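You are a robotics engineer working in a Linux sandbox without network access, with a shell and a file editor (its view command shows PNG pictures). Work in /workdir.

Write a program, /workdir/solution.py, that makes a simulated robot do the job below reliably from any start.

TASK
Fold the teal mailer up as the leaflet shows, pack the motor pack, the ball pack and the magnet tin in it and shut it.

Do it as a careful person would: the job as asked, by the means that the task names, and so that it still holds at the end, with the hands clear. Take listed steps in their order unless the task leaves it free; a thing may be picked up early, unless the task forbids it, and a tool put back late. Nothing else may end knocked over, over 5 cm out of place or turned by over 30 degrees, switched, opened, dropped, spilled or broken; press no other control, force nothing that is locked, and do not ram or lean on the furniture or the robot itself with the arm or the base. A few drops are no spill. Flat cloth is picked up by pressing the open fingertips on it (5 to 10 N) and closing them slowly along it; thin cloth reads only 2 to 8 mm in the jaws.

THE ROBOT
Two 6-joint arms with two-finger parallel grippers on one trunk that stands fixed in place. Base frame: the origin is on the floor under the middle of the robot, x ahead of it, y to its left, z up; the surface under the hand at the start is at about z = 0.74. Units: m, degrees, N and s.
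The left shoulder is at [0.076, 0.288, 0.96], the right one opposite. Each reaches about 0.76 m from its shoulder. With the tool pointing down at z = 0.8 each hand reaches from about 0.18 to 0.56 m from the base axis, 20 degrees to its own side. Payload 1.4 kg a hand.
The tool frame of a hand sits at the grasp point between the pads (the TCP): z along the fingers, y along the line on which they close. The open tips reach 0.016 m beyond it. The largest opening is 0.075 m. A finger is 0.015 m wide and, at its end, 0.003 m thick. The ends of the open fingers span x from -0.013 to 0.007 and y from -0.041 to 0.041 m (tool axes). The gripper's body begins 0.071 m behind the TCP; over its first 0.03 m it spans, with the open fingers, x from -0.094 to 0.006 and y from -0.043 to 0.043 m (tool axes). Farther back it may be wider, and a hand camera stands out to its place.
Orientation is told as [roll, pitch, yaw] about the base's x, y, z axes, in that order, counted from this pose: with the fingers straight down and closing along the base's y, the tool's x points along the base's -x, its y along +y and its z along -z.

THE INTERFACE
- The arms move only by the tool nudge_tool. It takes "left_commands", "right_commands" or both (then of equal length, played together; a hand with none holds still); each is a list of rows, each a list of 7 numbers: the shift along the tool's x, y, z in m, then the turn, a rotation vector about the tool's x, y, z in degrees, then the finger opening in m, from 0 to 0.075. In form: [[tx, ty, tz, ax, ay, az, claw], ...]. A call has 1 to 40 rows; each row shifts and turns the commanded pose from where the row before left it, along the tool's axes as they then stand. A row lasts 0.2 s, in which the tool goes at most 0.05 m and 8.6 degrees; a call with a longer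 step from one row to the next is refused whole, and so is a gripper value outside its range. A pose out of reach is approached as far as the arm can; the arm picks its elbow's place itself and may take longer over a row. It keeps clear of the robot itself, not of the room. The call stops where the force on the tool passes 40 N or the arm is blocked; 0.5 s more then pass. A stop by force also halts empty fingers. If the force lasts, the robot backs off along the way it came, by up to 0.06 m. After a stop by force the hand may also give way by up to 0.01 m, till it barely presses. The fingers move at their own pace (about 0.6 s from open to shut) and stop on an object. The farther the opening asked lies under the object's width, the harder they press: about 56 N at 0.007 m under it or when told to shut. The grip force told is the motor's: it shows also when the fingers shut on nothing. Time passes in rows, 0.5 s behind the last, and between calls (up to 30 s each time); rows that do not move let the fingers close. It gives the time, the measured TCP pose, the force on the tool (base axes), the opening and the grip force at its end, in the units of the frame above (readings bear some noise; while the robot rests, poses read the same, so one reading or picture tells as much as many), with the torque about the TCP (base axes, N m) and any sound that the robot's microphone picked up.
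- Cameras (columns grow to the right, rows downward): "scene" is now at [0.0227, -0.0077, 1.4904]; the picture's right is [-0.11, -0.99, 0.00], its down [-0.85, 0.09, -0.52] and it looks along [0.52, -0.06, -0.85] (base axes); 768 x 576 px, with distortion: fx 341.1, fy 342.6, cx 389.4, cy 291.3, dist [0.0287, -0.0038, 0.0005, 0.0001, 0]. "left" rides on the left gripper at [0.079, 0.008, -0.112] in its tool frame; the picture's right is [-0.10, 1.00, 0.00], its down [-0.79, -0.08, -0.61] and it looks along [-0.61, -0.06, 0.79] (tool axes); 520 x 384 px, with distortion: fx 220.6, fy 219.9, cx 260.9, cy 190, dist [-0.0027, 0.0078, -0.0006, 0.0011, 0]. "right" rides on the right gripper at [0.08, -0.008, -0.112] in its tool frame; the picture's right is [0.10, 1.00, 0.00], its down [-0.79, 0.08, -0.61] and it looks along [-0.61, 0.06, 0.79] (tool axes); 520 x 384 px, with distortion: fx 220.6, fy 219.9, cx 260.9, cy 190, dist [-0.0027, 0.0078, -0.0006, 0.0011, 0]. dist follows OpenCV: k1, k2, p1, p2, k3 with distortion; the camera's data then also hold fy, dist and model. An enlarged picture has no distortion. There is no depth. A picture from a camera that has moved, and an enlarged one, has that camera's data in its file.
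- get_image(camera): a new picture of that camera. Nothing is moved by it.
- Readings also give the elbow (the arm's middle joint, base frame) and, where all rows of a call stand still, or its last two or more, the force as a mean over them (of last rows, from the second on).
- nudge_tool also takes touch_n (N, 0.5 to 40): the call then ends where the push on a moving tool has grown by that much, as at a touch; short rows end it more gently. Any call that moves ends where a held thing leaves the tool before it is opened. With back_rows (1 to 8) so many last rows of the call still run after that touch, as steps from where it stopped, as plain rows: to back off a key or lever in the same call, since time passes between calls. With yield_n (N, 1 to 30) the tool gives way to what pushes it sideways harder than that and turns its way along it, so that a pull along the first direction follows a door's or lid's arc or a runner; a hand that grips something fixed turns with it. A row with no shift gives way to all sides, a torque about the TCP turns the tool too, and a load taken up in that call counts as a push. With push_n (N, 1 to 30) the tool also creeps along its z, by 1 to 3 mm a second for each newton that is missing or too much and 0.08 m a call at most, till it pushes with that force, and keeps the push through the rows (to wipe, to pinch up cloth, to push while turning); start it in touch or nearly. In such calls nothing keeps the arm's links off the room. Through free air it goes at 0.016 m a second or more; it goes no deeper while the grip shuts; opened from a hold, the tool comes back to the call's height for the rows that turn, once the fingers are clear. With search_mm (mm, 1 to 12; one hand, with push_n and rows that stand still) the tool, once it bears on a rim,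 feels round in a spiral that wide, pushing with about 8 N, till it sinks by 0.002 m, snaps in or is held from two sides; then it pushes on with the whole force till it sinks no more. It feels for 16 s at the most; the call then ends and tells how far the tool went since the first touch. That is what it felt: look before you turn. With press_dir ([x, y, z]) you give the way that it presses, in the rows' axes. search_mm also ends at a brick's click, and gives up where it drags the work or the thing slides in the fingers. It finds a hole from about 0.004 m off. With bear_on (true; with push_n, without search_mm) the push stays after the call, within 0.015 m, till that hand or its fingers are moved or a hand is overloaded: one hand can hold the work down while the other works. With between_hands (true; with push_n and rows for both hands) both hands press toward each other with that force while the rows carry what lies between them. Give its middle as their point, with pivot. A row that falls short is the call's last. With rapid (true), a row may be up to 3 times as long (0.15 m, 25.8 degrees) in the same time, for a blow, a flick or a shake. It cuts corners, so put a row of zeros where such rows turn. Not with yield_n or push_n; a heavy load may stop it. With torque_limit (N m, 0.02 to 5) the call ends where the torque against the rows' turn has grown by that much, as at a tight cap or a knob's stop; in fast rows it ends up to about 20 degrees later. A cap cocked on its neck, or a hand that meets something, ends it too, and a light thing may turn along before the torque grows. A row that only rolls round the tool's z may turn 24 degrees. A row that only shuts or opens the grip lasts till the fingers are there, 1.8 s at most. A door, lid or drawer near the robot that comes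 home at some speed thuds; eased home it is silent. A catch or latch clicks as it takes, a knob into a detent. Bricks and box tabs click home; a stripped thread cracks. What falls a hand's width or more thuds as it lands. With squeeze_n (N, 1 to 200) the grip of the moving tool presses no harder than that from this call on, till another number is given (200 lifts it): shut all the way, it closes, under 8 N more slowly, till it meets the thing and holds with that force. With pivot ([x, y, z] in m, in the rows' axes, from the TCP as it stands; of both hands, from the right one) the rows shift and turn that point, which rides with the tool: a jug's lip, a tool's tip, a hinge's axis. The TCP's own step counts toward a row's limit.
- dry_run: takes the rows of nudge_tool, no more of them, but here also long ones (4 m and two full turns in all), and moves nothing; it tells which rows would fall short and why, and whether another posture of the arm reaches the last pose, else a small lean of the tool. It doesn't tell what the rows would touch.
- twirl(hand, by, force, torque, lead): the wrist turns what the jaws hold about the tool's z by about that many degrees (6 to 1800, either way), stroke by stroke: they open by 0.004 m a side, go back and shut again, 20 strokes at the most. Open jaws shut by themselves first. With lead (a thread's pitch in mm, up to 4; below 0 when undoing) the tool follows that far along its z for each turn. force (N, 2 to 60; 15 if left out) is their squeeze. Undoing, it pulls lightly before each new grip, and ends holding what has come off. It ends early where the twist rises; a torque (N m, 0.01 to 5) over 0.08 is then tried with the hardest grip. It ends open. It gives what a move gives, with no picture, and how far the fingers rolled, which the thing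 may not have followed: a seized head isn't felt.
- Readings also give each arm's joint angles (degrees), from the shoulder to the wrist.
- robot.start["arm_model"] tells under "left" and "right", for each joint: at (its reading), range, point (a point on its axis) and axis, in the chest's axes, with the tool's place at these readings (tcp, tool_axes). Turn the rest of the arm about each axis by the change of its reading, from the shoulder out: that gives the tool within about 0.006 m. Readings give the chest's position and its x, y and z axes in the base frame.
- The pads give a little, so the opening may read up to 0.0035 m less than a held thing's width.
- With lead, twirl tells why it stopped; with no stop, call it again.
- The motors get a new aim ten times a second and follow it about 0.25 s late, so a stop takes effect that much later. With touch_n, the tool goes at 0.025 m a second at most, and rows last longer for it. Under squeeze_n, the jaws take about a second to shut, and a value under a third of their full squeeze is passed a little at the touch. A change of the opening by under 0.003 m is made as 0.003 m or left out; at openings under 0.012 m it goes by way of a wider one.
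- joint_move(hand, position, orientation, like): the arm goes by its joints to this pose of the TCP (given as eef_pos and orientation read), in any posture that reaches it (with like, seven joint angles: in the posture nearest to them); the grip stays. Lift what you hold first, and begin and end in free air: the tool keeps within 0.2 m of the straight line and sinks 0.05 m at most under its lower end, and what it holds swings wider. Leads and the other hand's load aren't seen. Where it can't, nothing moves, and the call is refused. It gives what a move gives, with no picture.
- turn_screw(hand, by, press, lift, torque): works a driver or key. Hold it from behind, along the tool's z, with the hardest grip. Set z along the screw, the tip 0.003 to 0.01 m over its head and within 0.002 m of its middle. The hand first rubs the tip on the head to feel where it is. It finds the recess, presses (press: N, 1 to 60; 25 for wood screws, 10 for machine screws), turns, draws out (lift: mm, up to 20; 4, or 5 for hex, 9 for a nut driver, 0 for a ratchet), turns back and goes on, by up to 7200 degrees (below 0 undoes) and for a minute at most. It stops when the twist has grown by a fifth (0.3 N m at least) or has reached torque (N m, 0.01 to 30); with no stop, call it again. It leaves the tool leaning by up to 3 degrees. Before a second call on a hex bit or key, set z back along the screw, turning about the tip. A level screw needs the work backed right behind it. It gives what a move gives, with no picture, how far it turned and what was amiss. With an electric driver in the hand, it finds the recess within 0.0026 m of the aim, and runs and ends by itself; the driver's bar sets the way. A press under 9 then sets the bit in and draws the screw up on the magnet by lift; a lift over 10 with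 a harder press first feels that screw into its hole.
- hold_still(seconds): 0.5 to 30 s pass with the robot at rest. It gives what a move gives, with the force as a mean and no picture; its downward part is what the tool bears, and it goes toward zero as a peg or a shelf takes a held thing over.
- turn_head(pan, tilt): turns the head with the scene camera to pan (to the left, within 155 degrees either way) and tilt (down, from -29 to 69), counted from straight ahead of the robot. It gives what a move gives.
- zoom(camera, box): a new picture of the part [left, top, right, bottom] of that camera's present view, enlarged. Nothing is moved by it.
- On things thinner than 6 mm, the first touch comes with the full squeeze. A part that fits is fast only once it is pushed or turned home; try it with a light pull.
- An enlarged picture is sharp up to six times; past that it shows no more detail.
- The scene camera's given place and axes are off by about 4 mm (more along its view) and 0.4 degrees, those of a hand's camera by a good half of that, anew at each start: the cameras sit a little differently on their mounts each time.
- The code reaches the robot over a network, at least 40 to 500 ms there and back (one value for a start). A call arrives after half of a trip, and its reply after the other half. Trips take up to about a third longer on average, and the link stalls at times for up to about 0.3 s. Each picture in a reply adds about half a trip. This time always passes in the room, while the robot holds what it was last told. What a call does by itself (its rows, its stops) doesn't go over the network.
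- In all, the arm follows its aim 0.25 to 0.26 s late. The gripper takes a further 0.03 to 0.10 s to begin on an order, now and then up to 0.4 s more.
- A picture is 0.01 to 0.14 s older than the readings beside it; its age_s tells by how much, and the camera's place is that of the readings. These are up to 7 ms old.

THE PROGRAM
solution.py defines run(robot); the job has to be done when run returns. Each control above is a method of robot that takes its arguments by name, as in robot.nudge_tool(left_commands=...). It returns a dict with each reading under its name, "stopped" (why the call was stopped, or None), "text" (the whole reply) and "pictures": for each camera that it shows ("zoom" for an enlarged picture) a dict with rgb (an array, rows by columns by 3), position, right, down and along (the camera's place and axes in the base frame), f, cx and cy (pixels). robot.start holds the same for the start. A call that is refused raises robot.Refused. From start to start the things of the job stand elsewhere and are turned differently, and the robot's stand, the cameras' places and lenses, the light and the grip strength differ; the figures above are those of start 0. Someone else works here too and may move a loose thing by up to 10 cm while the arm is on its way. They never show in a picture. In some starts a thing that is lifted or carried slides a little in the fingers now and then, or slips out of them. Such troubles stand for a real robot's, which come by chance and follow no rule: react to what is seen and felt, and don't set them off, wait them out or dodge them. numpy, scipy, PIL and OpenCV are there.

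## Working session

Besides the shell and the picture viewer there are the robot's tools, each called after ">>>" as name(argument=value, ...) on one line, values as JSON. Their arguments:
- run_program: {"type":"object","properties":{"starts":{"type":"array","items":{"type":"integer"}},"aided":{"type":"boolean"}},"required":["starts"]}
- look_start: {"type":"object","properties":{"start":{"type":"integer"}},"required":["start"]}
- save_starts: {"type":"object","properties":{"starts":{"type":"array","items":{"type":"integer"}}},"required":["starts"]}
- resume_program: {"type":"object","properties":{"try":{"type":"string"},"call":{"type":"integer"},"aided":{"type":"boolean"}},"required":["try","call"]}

Start 0 reads:
time_s: 0.0
left_eef_pos: [0.325, 0.0776, 0.953]
left_orientation: [-0.4, -0.1, -0.1]
left_wrist_force: [-0.6, -0.6, 0.1]
left_ft_torque: [0.01, -0.02, -0.01]
left_opening: 0.0751
left_grasp_force: 0.0
left_joint angles: [35.7, 24.1, 0.0, 81.4, 74.2, 89.7, 35.6]
left_elbow: [0.1638, 0.2258, 1.2008]
right_eef_pos: [0.2878, -0.1692, 0.9883]
right_orientation: [0.3, 0.0, 0.1]
right_wrist_force: [-0.5, -0.7, -0.4]
right_ft_torque: [0.05, -0.02, 0.02]
right_opening: 0.0751
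right_grasp_force: 0.0
right_joint angles: [25.6, 6.3, 0.0, 96.1, 77.5, 89.7, 25.5]
right_elbow: [0.1039, -0.279, 1.222]
chest position: [-0.0002, -0.0001, 0.9599]
chest axes: [[1.0, 0.0, 0.0], [0.0, 1.0, 0.0], [0.0, 0.0, 1.0]]
head pan, tilt: [-6.4, 58.4]
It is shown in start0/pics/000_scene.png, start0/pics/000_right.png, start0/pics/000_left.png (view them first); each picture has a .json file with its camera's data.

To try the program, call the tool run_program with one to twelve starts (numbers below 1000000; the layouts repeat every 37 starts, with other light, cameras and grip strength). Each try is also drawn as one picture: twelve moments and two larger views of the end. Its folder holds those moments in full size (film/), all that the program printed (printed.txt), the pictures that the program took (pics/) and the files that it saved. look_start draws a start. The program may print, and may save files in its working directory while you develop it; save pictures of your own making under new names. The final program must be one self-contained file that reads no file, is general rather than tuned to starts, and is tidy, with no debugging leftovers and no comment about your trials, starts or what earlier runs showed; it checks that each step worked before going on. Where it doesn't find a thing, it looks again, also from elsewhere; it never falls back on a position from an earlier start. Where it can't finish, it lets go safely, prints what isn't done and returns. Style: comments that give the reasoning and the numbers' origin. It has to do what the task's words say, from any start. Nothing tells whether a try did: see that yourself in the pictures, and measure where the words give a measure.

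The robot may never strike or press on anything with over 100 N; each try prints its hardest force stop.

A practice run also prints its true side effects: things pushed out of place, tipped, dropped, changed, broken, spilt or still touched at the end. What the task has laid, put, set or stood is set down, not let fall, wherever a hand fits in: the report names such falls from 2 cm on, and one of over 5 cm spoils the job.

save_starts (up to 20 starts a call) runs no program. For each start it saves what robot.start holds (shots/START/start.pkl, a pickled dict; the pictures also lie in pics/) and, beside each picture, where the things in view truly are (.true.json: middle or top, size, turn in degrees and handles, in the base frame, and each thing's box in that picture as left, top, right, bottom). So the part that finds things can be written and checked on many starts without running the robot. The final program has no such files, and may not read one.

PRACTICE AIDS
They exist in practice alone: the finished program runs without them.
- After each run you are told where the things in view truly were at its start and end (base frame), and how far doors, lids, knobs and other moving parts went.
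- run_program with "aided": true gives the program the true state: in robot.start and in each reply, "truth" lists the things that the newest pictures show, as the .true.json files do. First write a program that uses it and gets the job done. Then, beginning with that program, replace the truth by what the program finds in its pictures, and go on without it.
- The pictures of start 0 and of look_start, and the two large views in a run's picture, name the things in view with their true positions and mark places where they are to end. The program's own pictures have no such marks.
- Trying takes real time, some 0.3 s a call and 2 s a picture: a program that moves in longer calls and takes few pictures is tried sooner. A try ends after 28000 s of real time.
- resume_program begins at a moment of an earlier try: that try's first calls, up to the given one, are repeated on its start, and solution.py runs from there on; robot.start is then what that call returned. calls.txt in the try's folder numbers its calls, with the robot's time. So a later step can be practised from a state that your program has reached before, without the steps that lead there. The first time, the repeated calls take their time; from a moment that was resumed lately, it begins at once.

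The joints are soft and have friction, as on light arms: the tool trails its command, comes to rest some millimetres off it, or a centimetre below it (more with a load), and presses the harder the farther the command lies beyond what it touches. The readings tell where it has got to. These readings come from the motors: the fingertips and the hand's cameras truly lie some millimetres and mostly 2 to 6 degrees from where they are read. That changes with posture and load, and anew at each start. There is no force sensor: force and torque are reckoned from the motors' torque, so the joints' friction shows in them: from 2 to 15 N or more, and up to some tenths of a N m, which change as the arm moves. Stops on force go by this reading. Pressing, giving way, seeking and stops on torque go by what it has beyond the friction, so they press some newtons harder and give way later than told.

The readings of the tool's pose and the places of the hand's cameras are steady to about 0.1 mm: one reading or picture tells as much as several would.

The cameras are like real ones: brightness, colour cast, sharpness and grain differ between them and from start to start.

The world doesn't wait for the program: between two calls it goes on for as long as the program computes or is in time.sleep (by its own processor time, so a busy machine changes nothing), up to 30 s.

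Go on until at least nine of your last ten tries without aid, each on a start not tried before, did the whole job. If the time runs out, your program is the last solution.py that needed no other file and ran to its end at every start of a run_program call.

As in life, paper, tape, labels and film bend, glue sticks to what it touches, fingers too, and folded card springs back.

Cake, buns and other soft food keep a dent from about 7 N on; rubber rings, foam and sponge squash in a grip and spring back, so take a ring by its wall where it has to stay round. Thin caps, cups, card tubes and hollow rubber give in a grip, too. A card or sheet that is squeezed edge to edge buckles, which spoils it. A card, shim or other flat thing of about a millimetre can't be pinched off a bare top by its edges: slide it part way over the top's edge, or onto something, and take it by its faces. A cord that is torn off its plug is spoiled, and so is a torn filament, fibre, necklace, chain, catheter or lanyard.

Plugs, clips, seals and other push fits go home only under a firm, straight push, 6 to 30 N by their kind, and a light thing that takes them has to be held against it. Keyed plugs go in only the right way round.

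```bash
cd /workdir; ls -laR . | head -50; cat start0/pics/*.json; nproc; free -g
```

```text
.:
total 16
drwxr-xr-x  4 agent agent 4096 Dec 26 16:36 .
drwxr-xr-x 22 root  root  4096 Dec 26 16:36 ..
drwxr-xr-x  2 agent agent 4096 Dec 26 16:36 pics
drwxr-xr-x  3 agent agent 4096 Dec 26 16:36 start0

./pics:
total 8
drwxr-xr-x 2 agent agent 4096 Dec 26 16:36 .
drwxr-xr-x 4 agent agent 4096 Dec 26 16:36 ..

./start0:
total 12
drwxr-xr-x 3 agent agent 4096 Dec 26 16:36 .
drwxr-xr-x 4 agent agent 4096 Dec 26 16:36 ..
drwxr-xr-x 2 agent agent 4096 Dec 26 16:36 pics

./start0/pics:
total 1172
drwxr-xr-x 2 agent agent   4096 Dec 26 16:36 .
drwxr-xr-x 3 agent agent   4096 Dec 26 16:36 ..
-rw-r--r-- 1 agent agent    278 Jan  1  1970 000_left.json
-rw-r--r-- 1 agent agent 309520 Jan  1  1970 000_left.png
-rw-r--r-- 1 agent agent    275 Jan  1  1970 000_right.json
-rw-r--r-- 1 agent agent 264066 Jan  1  1970 000_right.png
-rw-r--r-- 1 agent agent    277 Jan  1  1970 000_scene.json
-rw-r--r-- 1 agent agent 600279 Jan  1  1970 000_scene.png
{"position": [0.2448, 0.0869, 1.0649], "right": [0.0979, 0.9952, -0.0052], "down": [0.7868, -0.0742, 0.6128], "along": [0.6094, -0.064, -0.7902], "f": 220.6, "cx": 260.9, "cy": 190.0, "fy": 219.9, "dist": [-0.0027, 0.0078, -0.0006, 0.0011, 0], "model": "radial", "age_s": 0.026}{"position": [0.2086, -0.1766, 1.0996], "right": [-0.101, 0.9948, 0.0064], "down": [0.7872, 0.076, 0.612], "along": [0.6084, 0.0669, -0.7909], "f": 220.6, "cx": 260.9, "cy": 190.0, "fy": 219.9, "dist": [-0.0027, 0.0078, -0.0006, 0.0011, 0], "model": "radial", "age_s": 0.043}{"position": [0.0227, -0.0077, 1.4904], "right": [-0.1115, -0.9938, 0.0], "down": [-0.8461, 0.0949, -0.5245], "along": [0.5212, -0.0585, -0.8514], "f": 341.1, "cx": 389.4, "cy": 291.3, "fy": 342.6, "dist":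 [0.0287, -0.0038, 0.0005, 0.0001, 0], "model": "radial", "age_s": 0.04}2
               total        used        free      shared  buff/cache   available
Mem:               3           0           3           0           0           3
Swap:              0           0           0
```

View /workdir/start0/pics/000_scene.png

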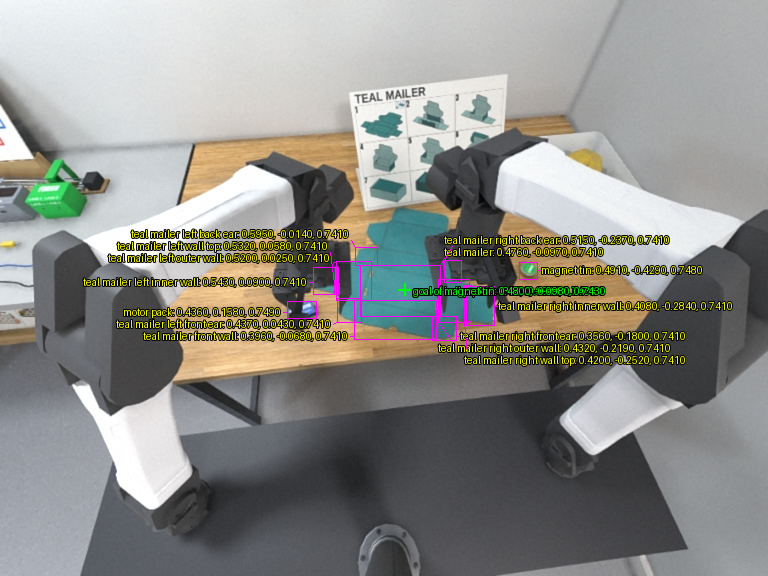

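View /workdir/start0/pics/000_right.png

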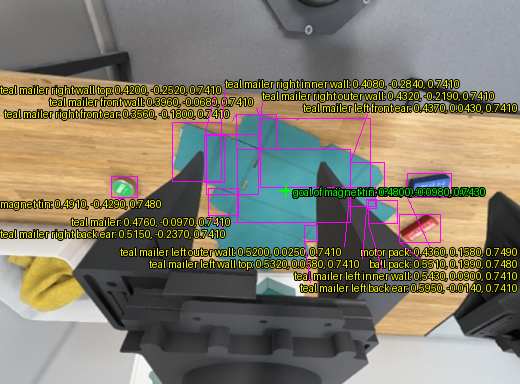

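View /workdir/start0/pics/000_left.png

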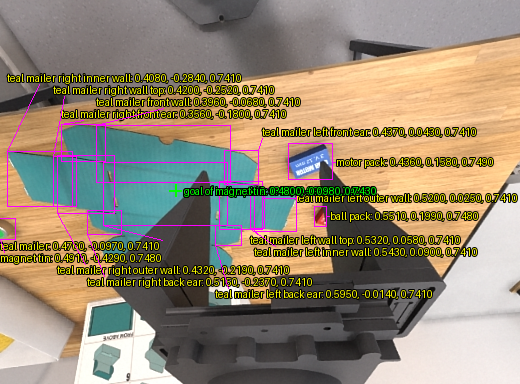

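>>> save_starts(starts=[0,1,2,3,4,5,6,7,8,9,10,11,12,13,14,15,16,17,18,19])

```text
shots/0: start.pkl, pics/000_scene.true.json, pics/000_right.true.json, pics/000_left.true.json
shots/1: start.pkl, pics/000_scene.true.json, pics/000_right.true.json, pics/000_left.true.json
shots/2: start.pkl, pics/000_scene.true.json, pics/000_right.true.json, pics/000_left.true.json
shots/3: start.pkl, pics/000_scene.true.json, pics/000_right.true.json, pics/000_left.true.json
shots/4: start.pkl, pics/000_scene.true.json, pics/000_right.true.json, pics/000_left.true.json
shots/5: start.pkl, pics/000_scene.true.json, pics/000_right.true.json, pics/000_left.true.json
shots/6: start.pkl, pics/000_scene.true.json, pics/000_right.true.json, pics/000_left.true.json
shots/7: start.pkl, pics/000_scene.true.json, pics/000_right.true.json, pics/000_left.true.json
shots/8: start.pkl, pics/000_scene.true.json, pics/000_right.true.json, pics/000_left.true.json
shots/9: start.pkl, pics/000_scene.true.json, pics/000_right.true.json, pics/000_left.true.json
shots/10: start.pkl, pics/000_scene.true.json, pics/000_right.true.json, pics/000_left.true.json
shots/11: start.pkl, pics/000_scene.true.json, pics/000_right.true.json, pics/000_left.true.json
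shots/12: start.pkl, pics/000_scene.true.json, pics/000_right.true.json, pics/000_left.true.json
shots/13: start.pkl, pics/000_scene.true.json, pics/000_right.true.json, pics/000_left.true.json
shots/14: start.pkl, pics/000_scene.true.json, pics/000_right.true.json, pics/000_left.true.json
shots/15: start.pkl, pics/000_scene.true.json, pics/000_right.true.json, pics/000_left.true.json
shots/16: start.pkl, pics/000_scene.true.json, pics/000_right.true.json, pics/000_left.true.json
shots/17: start.pkl, pics/000_scene.true.json, pics/000_right.true.json, pics/000_left.true.json
shots/18: start.pkl, pics/000_scene.true.json, pics/000_right.true.json, pics/000_left.true.json
shots/19: start.pkl, pics/000_scene.true.json, pics/000_right.true.json, pics/000_left.true.json
```

```bash
cd /workdir; cat > solution.py <<'E'
import numpy as np
from PIL import Image
def run(robot):
    s=robot.start
    for k,v in s.items():
        if k!='pictures': print(k, v)
    print(dir(robot))
    r=robot.joint_move(hand='left',position=[0.25,0.40,1.0],orientation=[0,0,0]); print(r['text'])
    r=robot.joint_move(hand='right',position=[0.25,-0.45,1.0],orientation=[0,0,0]); print(r['text'])
    r=robot.get_image(camera='scene'); print(r['text'])
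    r=robot.zoom(camera='scene',box=[340,65,520,220]); print(r['text'])
    for box in ([345,95,430,160],[420,85,510,155],[345,130,430,215],[420,125,510,210]):
        r=robot.zoom(camera='scene',box=box)
    r=robot.zoom(camera='scene',box=[290,190,530,370]); print(r['text'])
    print({k:(v.shape if hasattr(v,'shape') else v) for k,v in r['pictures']['zoom'].items()})
E
```

```text
(no output)
```

>>> run_program(starts=[0], aided=true)

```text
start 0: the program ran to its end; ended at 5 s after 9 calls; force stops 0; side effects: none; picture: runs/002_start0/film.png
truly, at the start (base frame, m): teal mailer middle [0.476, -0.097, 0.741], turned -110.0 degrees; motor pack middle [0.436, 0.158, 0.749], turned -73.0 degrees; teal mailer inside top [0.48, -0.098, 0.743], turned -110.0 degrees; ball pack middle [0.551, 0.199, 0.748], turned -28.0 degrees; magnet tin middle [0.491, -0.429, 0.748], turned 140.0 degrees; teal mailer left front ear middle [0.437, 0.043, 0.741], turned to -0.0 degrees (shut 90.0, open 0.0); teal mailer right front ear middle [0.356, -0.18, 0.741], turned to -0.0 degrees (shut 90.0, open 0.0); teal mailer front wall middle [0.396, -0.068, 0.741], turned to 0.0 degrees (shut 90.0, open 0.0); teal mailer right outer wall middle [0.432, -0.219, 0.741], turned to -0.0 degrees (shut 90.0, open 0.0); teal mailer right wall top middle [0.42, -0.252, 0.741], turned to 0.0 degrees (shut 90.0, open 0.0); teal mailer left outer wall middle [0.52, 0.025, 0.741], turned to -0.0 degrees (shut 90.0, open 0.0); teal mailer left wall top middle [0.532, 0.058, 0.741], turned to 0.0 degrees (shut 90.0, open 0.0); teal mailer right inner wall middle [0.408, -0.284, 0.741], turned to 0.0 degrees (shut 90.0, open 0.0); teal mailer left inner wall middle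 [0.543, 0.09, 0.741], turned to 0.0 degrees (shut 90.0, open 0.0); teal mailer right back ear middle [0.515, -0.237, 0.741], turned to 0.0 degrees (shut 90.0, open 0.0); teal mailer left back ear middle [0.595, -0.014, 0.741], turned to 0.0 degrees (shut 90.0, open 0.0)
truly, at the end (base frame, m): teal mailer middle [0.476, -0.097, 0.741], turned -110.0 degrees; motor pack middle [0.436, 0.158, 0.749], turned -73.0 degrees; teal mailer inside top [0.48, -0.098, 0.743], turned -110.0 degrees; ball pack middle [0.551, 0.199, 0.748], turned -28.0 degrees; magnet tin middle [0.491, -0.429, 0.748], turned 140.0 degrees; teal mailer right inner wall middle [0.408, -0.284, 0.741], turned to 0.0 degrees (shut 90.0, open 0.0); teal mailer right wall top middle [0.42, -0.252, 0.741], turned to 0.0 degrees (shut 90.0, open 0.0); teal mailer right front ear middle [0.356, -0.18, 0.741], turned to -0.0 degrees (shut 90.0, open 0.0); teal mailer right outer wall middle [0.432, -0.219, 0.741], turned to -0.0 degrees (shut 90.0, open 0.0); teal mailer right back ear middle [0.515, -0.237, 0.741], turned to 0.0 degrees (shut 90.0, open 0.0)
truly, parts that move: teal mailer left front ear turns from 90 (shut) to 0 (open) degrees: -0 at the start, -0 to -0 on the way, -0 at the end; teal mailer right front ear turns from 90 (shut) to 0 (open) degrees: -0 at the start, -0 to -0 on the way, -0 at the end; teal mailer front wall turns from 90 (shut) to 0 (open) degrees: 0 at the start, 0 to 0 on the way, 0 at the end; teal mailer right outer wall turns from 90 (shut) to 0 (open) degrees: -0 at the start, -0 to -0 on the way, -0 at the end; teal mailer right wall top turns from 90 (shut) to 0 (open) degrees: 0 at the start, 0 to 0 on the way, 0 at the end; teal mailer left outer wall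 turns from 90 (shut) to 0 (open) degrees: -0 at the start, -0 to -0 on the way, -0 at the end; teal mailer left wall top turns from 90 (shut) to 0 (open) degrees: 0 at the start, 0 to 0 on the way, 0 at the end; teal mailer right inner wall turns from 90 (shut) to 0 (open) degrees: 0 at the start, 0 to 0 on the way, 0 at the end
[0.0, 0.0, 1.0], [-0.4318, 0.902, 0.0], [0.0, 0.0, 0.0], [-0.4318, 0.902, 0.0], [-0.4318, 0.902, 0.0], [-0.902, -0.4318, -0.002], [-0.0003, 0.0052, -1.0]], 'slides': [False, False, False, False, False, False, False], 'tcp': [0.2878, -0.1691, 0.0281], 'tool_axes': [[-1.0, -0.002, 0.0003], [-0.002, 1.0, 0.0052], [-0.0003, 0.0052, -1.0]]}}
['Refused', '__class__', '__delattr__', '__dict__', '__dir__', '__doc__', '__eq__', '__firstlineno__', '__format__', '__ge__', '__getattr__', '__getattribute__', '__getstate__', '__gt__', '__hash__', '__init__', '__init_subclass__', '__le__', '__lt__', '__module__', '__ne__', '__new__', '__reduce__', '__reduce_ex__', '__repr__', '__setattr__', '__sizeof__', '__static_attributes__', '__str__', '__subclasshook__', '__weakref__', '_answer', '_n', 'start']
time_s: 1.5
left_eef_pos: [0.251, 0.4011, 0.9997]
left_orientation: [0.2, -0.1, -0.1]
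left_wrist_force: [3.2, 0.4, 0.6]
left_ft_torque: [0.03, 0.01, 0.0]
left_opening: 0.0751
left_grasp_force: 0.0
left_joint angles: [-23.2, -3.6, 0.0, 103.6, 79.8, 90.1, -23.2]
left_elbow: [0.063, 0.301, 1.2229]
right_eef_pos: [0.2878, -0.1689, 0.9883]
right_orientation: [0.3, 0.0, 0.2]
right_wrist_force: [-1.1, -0.5, 0.0]
right_ft_torque: [0.04, 0.02, 0.0]
right_opening: 0.0751
right_grasp_force: 0.2
right_joint angles: [25.6, 6.3, 0.0, 96.1, 77.5, 89.7, 25.5]
right_elbow: [0.1039, -0.279, 1.222]
chest position: [-0.0002, -0.0001, 0.9599]
chest axes: [[1.0, 0.0001, 0.0], [-0.0001, 1.0, 0.0], [0.0, 0.0, 1.0]]
head pan, tilt: [-6.4, 58.4]
time_s: 3.0
left_eef_pos: [0.2508, 0.4009, 0.9996]
left_orientation: [0.1, -0.1, 0.0]
left_wrist_force: [1.7, 0.1, 1.2]
left_ft_torque: [0.04, 0.01, -0.01]
left_opening: 0.0751
left_grasp_force: 0.0
left_joint angles: [-23.3, -3.7, 0.0, 103.7, 79.8, 90.1, -23.2]
left_elbow: [0.063, 0.301, 1.2229]
right_eef_pos: [0.2503, -0.4517, 1.0003]
right_orientation: [-0.5, 0.1, 0.0]
right_wrist_force: [2.1, -0.7, 0.3]
right_ft_torque: [-0.06, 0.02, -0.01]
right_opening: 0.0751
right_grasp_force: 0.1
right_joint angles: [-32.5, 1.4, 0.0, 98.6, 79.8, 90.5, -32.6]
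right_elbow: [0.082, -0.314, 1.224]
chest position: [-0.0002, -0.0001, 0.9599]
chest axes: [[1.0, -0.0001, 0.0], [0.0001, 1.0, 0.0], [0.0, 0.0, 1.0]]
head pan, tilt: [-6.4, 58.4]
taken
3.78 times; it has an f, cx and cy of its own
3.21 times; it has an f, cx and cy of its own
{'position': (3,), 'right': (3,), 'down': (3,), 'along': (3,), 'f': 1095.7, 'cx': 318.4, 'cy': 324.0, 'age_s': 0.033, 'rgb': (576, 768, 3)}
```

```bash
cd /workdir; ls -R runs/002_start0; head -c 9000 runs/002_start0/printed.txt; echo; cat shots/0/pics/000_scene.true.json
```

```text
runs/002_start0:
calls.txt
film
film.png
pics
printed.txt
solution.py

runs/002_start0/film:
00_0s.png
01_0s.png
02_0s.png
03_3s.png
04_3s.png
05_3s.png
06_3s.png
07_3s.png
08_3s.png
09_5s.png
10_5s.png
11_5s.png

runs/002_start0/pics:
000_left.json
000_left.png
000_right.json
000_right.png
000_scene.json
000_scene.png
003_scene.json
003_scene.png
004_zoom.json
004_zoom.png
005_zoom.json
005_zoom.png
006_zoom.json
006_zoom.png
007_zoom.json
007_zoom.png
008_zoom.json
008_zoom.png
009_zoom.json
009_zoom.png
stopped None
text time_s: 0.0
left_eef_pos: [0.325, 0.0776, 0.953]
left_orientation: [-0.4, -0.1, -0.1]
left_wrist_force: [-0.6, -0.6, 0.1]
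left_ft_torque: [0.01, -0.02, -0.01]
left_opening: 0.0751
left_grasp_force: 0.0
left_joint angles: [35.7, 24.1, 0.0, 81.4, 74.2, 89.7, 35.6]
left_elbow: [0.1638, 0.2258, 1.2008]
right_eef_pos: [0.2878, -0.1692, 0.9883]
right_orientation: [0.3, 0.0, 0.1]
right_wrist_force: [-0.5, -0.7, -0.4]
right_ft_torque: [0.05, -0.02, 0.02]
right_opening: 0.0751
right_grasp_force: 0.0
right_joint angles: [25.6, 6.3, 0.0, 96.1, 77.5, 89.7, 25.5]
right_elbow: [0.1039, -0.279, 1.222]
chest position: [-0.0002, -0.0001, 0.9599]
chest axes: [[1.0, 0.0, 0.0], [0.0, 1.0, 0.0], [0.0, 0.0, 1.0]]
head pan, tilt: [-6.4, 58.4]
time_s 0.0
left_eef_pos [0.325, 0.0776, 0.953]
left_orientation [-0.4, -0.1, -0.1]
left_wrist_force [-0.6, -0.6, 0.1]
left_ft_torque [0.01, -0.02, -0.01]
left_opening 0.0751
left_grasp_force 0.0
left_joint angles [35.7, 24.1, 0.0, 81.4, 74.2, 89.7, 35.6]
left_elbow [0.1638, 0.2258, 1.2008]
right_eef_pos [0.2878, -0.1692, 0.9883]
right_orientation [0.3, 0.0, 0.1]
right_wrist_force [-0.5, -0.7, -0.4]
right_ft_torque [0.05, -0.02, 0.02]
right_opening 0.0751
right_grasp_force 0.0
right_joint angles [25.6, 6.3, 0.0, 96.1, 77.5, 89.7, 25.5]
right_elbow [0.1039, -0.279, 1.222]
chest position [-0.0002, -0.0001, 0.9599]
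chest axes [[1.0, 0.0, 0.0], [0.0, 1.0, 0.0], [0.0, 0.0, 1.0]]
head pan, tilt [-6.4, 58.4]
truth [{'name': 'teal mailer', 'centre': [0.476, -0.097, 0.741], 'size': [0.196, 0.108, 0.003], 'yaw': -110.0, 'tilt': 0, 'foot_top_z': [0.74, 0.743]}, {'name': 'motor pack', 'centre': [0.436, 0.158, 0.749], 'size': [0.062, 0.034, 0.018], 'yaw': -73.0, 'tilt': 0, 'foot_top_z': [0.74, 0.758]}, {'name': 'teal mailer inside', 'top': [0.48, -0.098, 0.743], 'size': [0.152, 0.081], 'yaw': -110.0}, {'name': 'ball pack', 'centre': [0.551, 0.199, 0.748], 'size': [0.07, 0.03, 0.017], 'yaw': -28.0, 'tilt': 0, 'foot_top_z': [0.74, 0.757]}, {'name': 'magnet tin', 'centre': [0.491, -0.429, 0.748], 'size': [0.042, 0.042, 0.017], 'yaw': 140.0, 'tilt': 0, 'foot_top_z': [0.74, 0.757]}, {'name': 'teal mailer left front ear', 'centre': [0.437, 0.043, 0.741], 'handles': [[0.447, 0.059, 0.741]], 'moves': 'turns', 'axis': [0.94, -0.34, 0.0], 'pivot': [0.427, 0.022, 0.741], 'now': -0.0, 'shut_open': [90.0, 0.0]}, {'name': 'teal mailer right front ear', 'centre': [0.356, -0.18, 0.741], 'handles': [[0.354, -0.198, 0.741]], 'moves': 'turns', 'axis': [-0.94, 0.34, 0.0], 'pivot': [0.362, -0.157, 0.741], 'now': -0.0, 'shut_open': [90.0, 0.0]}, {'name': 'teal mailer front wall', 'centre': [0.396, -0.068, 0.741], 'moves': 'turns', 'axis': [0.34, 0.94, 0.0], 'pivot': [0.425, -0.079, 0.741], 'now': 0.0, 'shut_open': [90.0, 0.0]}, {'name': 'teal mailer right outer wall', 'centre': [0.432, -0.219, 0.741], 'moves': 'turns', 'axis': [-0.94, 0.34, 0.0], 'pivot': [0.442, -0.189, 0.741], 'now': -0.0, 'shut_open': [90.0, 0.0]}, {'name': 'teal mailer right wall top', 'centre': [0.42, -0.252, 0.741], 'moves': 'turns', 'axis': [-0.94, 0.34, 0.0], 'pivot': [0.421, -0.249, 0.741], 'now': 0.0, 'shut_open': [90.0, 0.0]}, {'name':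 'teal mailer left outer wall', 'centre': [0.52, 0.025, 0.741], 'moves': 'turns', 'axis': [0.94, -0.34, 0.0], 'pivot': [0.509, -0.005, 0.741], 'now': -0.0, 'shut_open': [90.0, 0.0]}, {'name': 'teal mailer left wall top', 'centre': [0.532, 0.058, 0.741], 'moves': 'turns', 'axis': [0.94, -0.34, 0.0], 'pivot': [0.531, 0.055, 0.741], 'now': 0.0, 'shut_open': [90.0, 0.0]}, {'name': 'teal mailer right inner wall', 'centre': [0.408, -0.284, 0.741], 'handles': [[0.4, -0.306, 0.741]], 'moves': 'turns', 'axis': [-0.94, 0.34, 0.0], 'pivot': [0.419, -0.255, 0.741], 'now': 0.0, 'shut_open': [90.0, 0.0]}, {'name': 'teal mailer left inner wall', 'centre': [0.543, 0.09, 0.741], 'handles': [[0.551, 0.112, 0.741]], 'moves': 'turns', 'axis': [0.94, -0.34, 0.0], 'pivot': [0.533, 0.061, 0.741], 'now': 0.0, 'shut_open': [90.0, 0.0]}, {'name': 'teal mailer right back ear', 'centre': [0.515, -0.237, 0.741], 'handles': [[0.505, -0.253, 0.741]], 'moves': 'turns', 'axis': [-0.94, 0.34, 0.0], 'pivot': [0.525, -0.216, 0.741], 'now': 0.0, 'shut_open': [90.0, 0.0]}, {'name': 'teal mailer left back ear', 'centre': [0.595, -0.014, 0.741], 'handles': [[0.598, 0.005, 0.741]], 'moves': 'turns', 'axis': [0.94, -0.34, 0.0], 'pivot': [0.589, -0.037, 0.741], 'now': 0.0, 'shut_open': [90.0, 0.0]}]
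arm_model {'left': {'at': [35.65, 24.08, 0.0, 81.44, 74.23, 89.74, 35.56], 'range': [[-148.0, 173.0], [-88.0, 118.0], [0.0, 0.0], [2.0, 175.0], [-88.0, 88.0], [2.0, 178.0], [-118.0, 118.0]], 'point': [[0.06, 0.3, -0.0409], [0.0762, 0.2883, 0.0], [0.0762, 0.2883, 0.0], [0.1638, 0.2255, 0.241], [0.3686, 0.0786, 0.2333], [0.401, 0.0554, 0.1595], [0.3689, 0.0782, 0.124]], 'axis': [[0.0, 0.0, -1.0], [0.5829, 0.8126, 0.0], [0.0, 0.0, 0.0], [0.5829, 0.8126, 0.0], [0.5829, 0.8126, 0.0], [0.8126, -0.5829, 0.0044], [-0.001, 0.0062, 1.0]], 'slides': [False, False, False, False, False, False, False], 'tcp': [0.3251, 0.0775, -0.0071], 'tool_axes': [[-1.0, 0.0017, -0.001], [0.0017, 1.0, -0.0062], [0.001, -0.0062, -1.0]]}, 'right': {'at': [25.58, 6.32, 0.0, 96.09, 77.48, 89.72, 25.46], 'range': [[-148.0, 173.0], [-88.0, 118.0], [0.0, 0.0], [2.0, 175.0], [-88.0, 88.0], [2.0, 178.0], [-118.0, 118.0]], 'point': [[0.06, -0.3, -0.0409], [0.078, -0.2913, 0.0], [0.078, -0.2913, 0.0], [0.1042, -0.2788, 0.2624], [0.3317, -0.1699, 0.2684], [0.3675, -0.1528, 0.1944], [0.3318, -0.1697, 0.1591]], 'axis': [[0.0, 0.0, 1.0], [-0.4318, 0.902, 0.0], [0.0, 0.0, 0.0], [-0.4318, 0.902, 0.0], [-0.4318, 0.902, 0.0], [-0.902, -0.4318, -0.002], [-0.0003, 0.0052, -1.0]], 'slides': [False, False, False, False, False, False, False], 'tcp': [0.2878, -0.1691, 0.0281], 'tool_axes': [[-1.0, -0.002, 0.0003], [-0.002, 1.0, 0.0052], [-0.0003, 0.0052, -1.0]]}}
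['Refused', '__class__', '__delattr__', '__dict__', '__dir__', '__doc__', '__eq__', '__firstlineno__', '__format__', '__ge__', '__getattr__', '__getattribute__', '__getstate__', '__gt__', '__hash__', '__init__', '__init_subclass__', '__le__', '__lt__', '__module__', '__ne__', '__new__', '__reduce__', '__reduce_ex__', '__repr__', '__setattr__', '__sizeof__', '__static_attributes__', '__str__', '__subclasshook__', '__weakref__', '_answer', '_n', 'start']
time_s: 1.5
left_eef_pos: [0.251, 0.4011, 0.9997]
left_orientation: [0.2, -0.1, -0.1]
left_wrist_force: [3.2, 0.4, 0.6]
left_ft_torque: [0.03, 0.01, 0.0]
left_opening: 0.0751
left_grasp_force: 0.0
left_joint angles: [-23.2, -3.6, 0.0, 103.6, 79.8, 90.1, -23.2]
left_elbow: [0.063, 0.301, 1.2229]
right_eef_pos: [0.2878, -0.1689, 0.9883]
right_orientation: [0.3, 0.0, 0.2]
right_wrist_force: [-1.1, -0.5, 0.0]
right_ft_torque: [0.04, 0.02, 0.0]
right_opening: 0.0751
right_grasp_force: 0.2
right_joint angles: [25.6, 6.3, 0.0, 96.1, 77.5, 89.7, 25.5]
right_elbow: [0.1039, -0.279, 1.222]
chest position: [-0.0002, -0.0001, 0.9599]
chest axes: [[1.0, 0.0001, 0.0], [-0.0001, 1.0, 0.0], [0.0, 0.0, 1.0]]
head pan, tilt: [-6.4, 58.4]
time_s: 3.0
left_eef_pos: [0.2508, 0.4009, 0.9996]
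left_orientation: [0.1, -0.1, 0.0]
left_wrist_force: [1.7, 0.1, 1.2]
left_ft_torque: [0.04, 0.01, -0.01]
left_opening: 0.0751
left_grasp_force: 0.0
left_joint angles: [-23.3, -3.7, 0.0, 103.7, 79.8, 90.1, -23.2]
left_elbow: [0.063, 0.301, 1.2229]
right_eef_pos: [0.2503, -0.4517, 1.0003]
right_orientation: [-0.5, 0.1, 0.0]
right_wrist_force: [2.1, -0.7, 0.3]
right_ft_torque: [-0.06, 0.02, -0.01]
right_opening: 0.0751
right_grasp_force: 0.1
right_joint angles: [-32.5, 1.4, 0.0, 98.6, 79.8, 90.5, -32.6]
right_elbow: [0.082, -0.314, 1.224]
chest position: [-0.0002, -0.0001, 0.9599]
chest axes: [[1.0, -0.0001, 0.0], [0.0001, 1.0, 0.0], [0.0, 0.0, 1.0]]
head pan, tilt: [-6.4, 58.4]
taken
3.78 times; it has an f, cx and cy of its own
3.21 times; it has an f, cx and cy of its own
{'position': (3,), 'right': (3,), 'down': (3,), 'along': (3,), 'f': 1095.7, 'cx': 318.4, 'cy': 324.0, 'age_s': 0.033, 'rgb': (576, 768, 3)}

{"time_s": 0.0, "things": [{"name": "teal mailer", "centre": [0.476, -0.097, 0.741], "size": [0.196, 0.108, 0.003], "yaw": -110.0, "tilt": 0, "foot_top_z": [0.74, 0.743], "box": [360, 265, 440, 316]}, {"name": "motor pack", "centre": [0.436, 0.158, 0.749], "size": [0.062, 0.034, 0.018], "yaw": -73.0, "tilt": 0, "foot_top_z": [0.74, 0.758], "box": [287, 301, 316, 318]}, {"name": "teal mailer inside", "top": [0.48, -0.098, 0.743], "size": [0.152, 0.081], "yaw": -110.0}, {"name": "ball pack", "centre": [0.551, 0.199, 0.748], "size": [0.07, 0.03, 0.017], "yaw": -28.0, "tilt": 0, "foot_top_z": [0.74, 0.757]}, {"name": "magnet tin", "centre": [0.491, -0.429, 0.748], "size": [0.042, 0.042, 0.017], "yaw": 140.0, "tilt": 0, "foot_top_z": [0.74, 0.757], "box": [519, 262, 537, 279]}, {"name": "teal mailer left front ear", "centre": [0.437, 0.043, 0.741], "handles": [[0.447, 0.059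, 0.741]], "moves": "turns", "axis": [0.94, -0.34, 0.0], "pivot": [0.427, 0.022, 0.741], "now": -0.0, "shut_open": [90.0, 0.0], "box": [337, 298, 361, 322]}, {"name": "teal mailer right front ear", "centre": [0.356, -0.18, 0.741], "handles": [[0.354, -0.198, 0.741]], "moves": "turns", "axis": [-0.94, 0.34, 0.0], "pivot": [0.362, -0.157, 0.741], "now": -0.0, "shut_open": [90.0, 0.0], "box": [432, 316, 456, 340]}, {"name": "teal mailer front wall", "centre": [0.396, -0.068, 0.741], "moves": "turns", "axis": [0.34, 0.94, 0.0], "pivot": [0.425, -0.079, 0.741], "now": 0.0, "shut_open": [90.0, 0.0], "box": [354, 300, 436, 339]}, {"name": "teal mailer right outer wall", "centre": [0.432, -0.219, 0.741], "moves": "turns", "axis": [-0.94, 0.34, 0.0], "pivot": [0.442, -0.189, 0.741], "now": -0.0, "shut_open": [90.0, 0.0], "box": [438, 279, 469, 322]}, {"name": "teal mailer right wall top", "centre": [0.42, -0.252, 0.741], "moves": "turns", "axis": [-0.94, 0.34, 0.0], "pivot": [0.421, -0.249, 0.741], "now": 0.0, "shut_open": [90.0, 0.0], "box": [464, 285, 471, 321]}, {"name": "teal mailer left outer wall", "centre": [0.52, 0.025, 0.741], "moves": "turns", "axis": [0.94, -0.34, 0.0], "pivot": [0.509, -0.005, 0.741], "now": -0.0, "shut_open": [90.0, 0.0], "box": [336, 261, 371, 300]}, {"name": "teal mailer left wall top", "centre": [0.532, 0.058, 0.741], "moves": "turns", "axis": [0.94, -0.34, 0.0], "pivot": [0.531, 0.055, 0.741], "now": 0.0, "shut_open": [90.0, 0.0], "box": [334, 283, 339, 294]}, {"name": "teal mailer right inner wall", "centre": [0.408, -0.284, 0.741], "handles": [[0.4, -0.306, 0.741]], "moves": "turns", "axis": [-0.94, 0.34, 0.0], "pivot": [0.419, -0.255, 0.741], "now": 0.0, "shut_open": [90.0, 0.0], "box": [466, 286, 494, 325]}, {"name": "teal mailer left inner wall",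 "centre": [0.543, 0.09, 0.741], "handles": [[0.551, 0.112, 0.741]], "moves": "turns", "axis": [0.94, -0.34, 0.0], "pivot": [0.533, 0.061, 0.741], "now": 0.0, "shut_open": [90.0, 0.0], "box": [313, 267, 338, 294]}, {"name": "teal mailer right back ear", "centre": [0.515, -0.237, 0.741], "handles": [[0.505, -0.253, 0.741]], "moves": "turns", "axis": [-0.94, 0.34, 0.0], "pivot": [0.525, -0.216, 0.741], "now": 0.0, "shut_open": [90.0, 0.0], "box": [444, 260, 461, 282]}, {"name": "teal mailer left back ear", "centre": [0.595, -0.014, 0.741], "handles": [[0.598, 0.005, 0.741]], "moves": "turns", "axis": [0.94, -0.34, 0.0], "pivot": [0.589, -0.037, 0.741], "now": 0.0, "shut_open": [90.0, 0.0], "box": [355, 247, 377, 265]}]}
```

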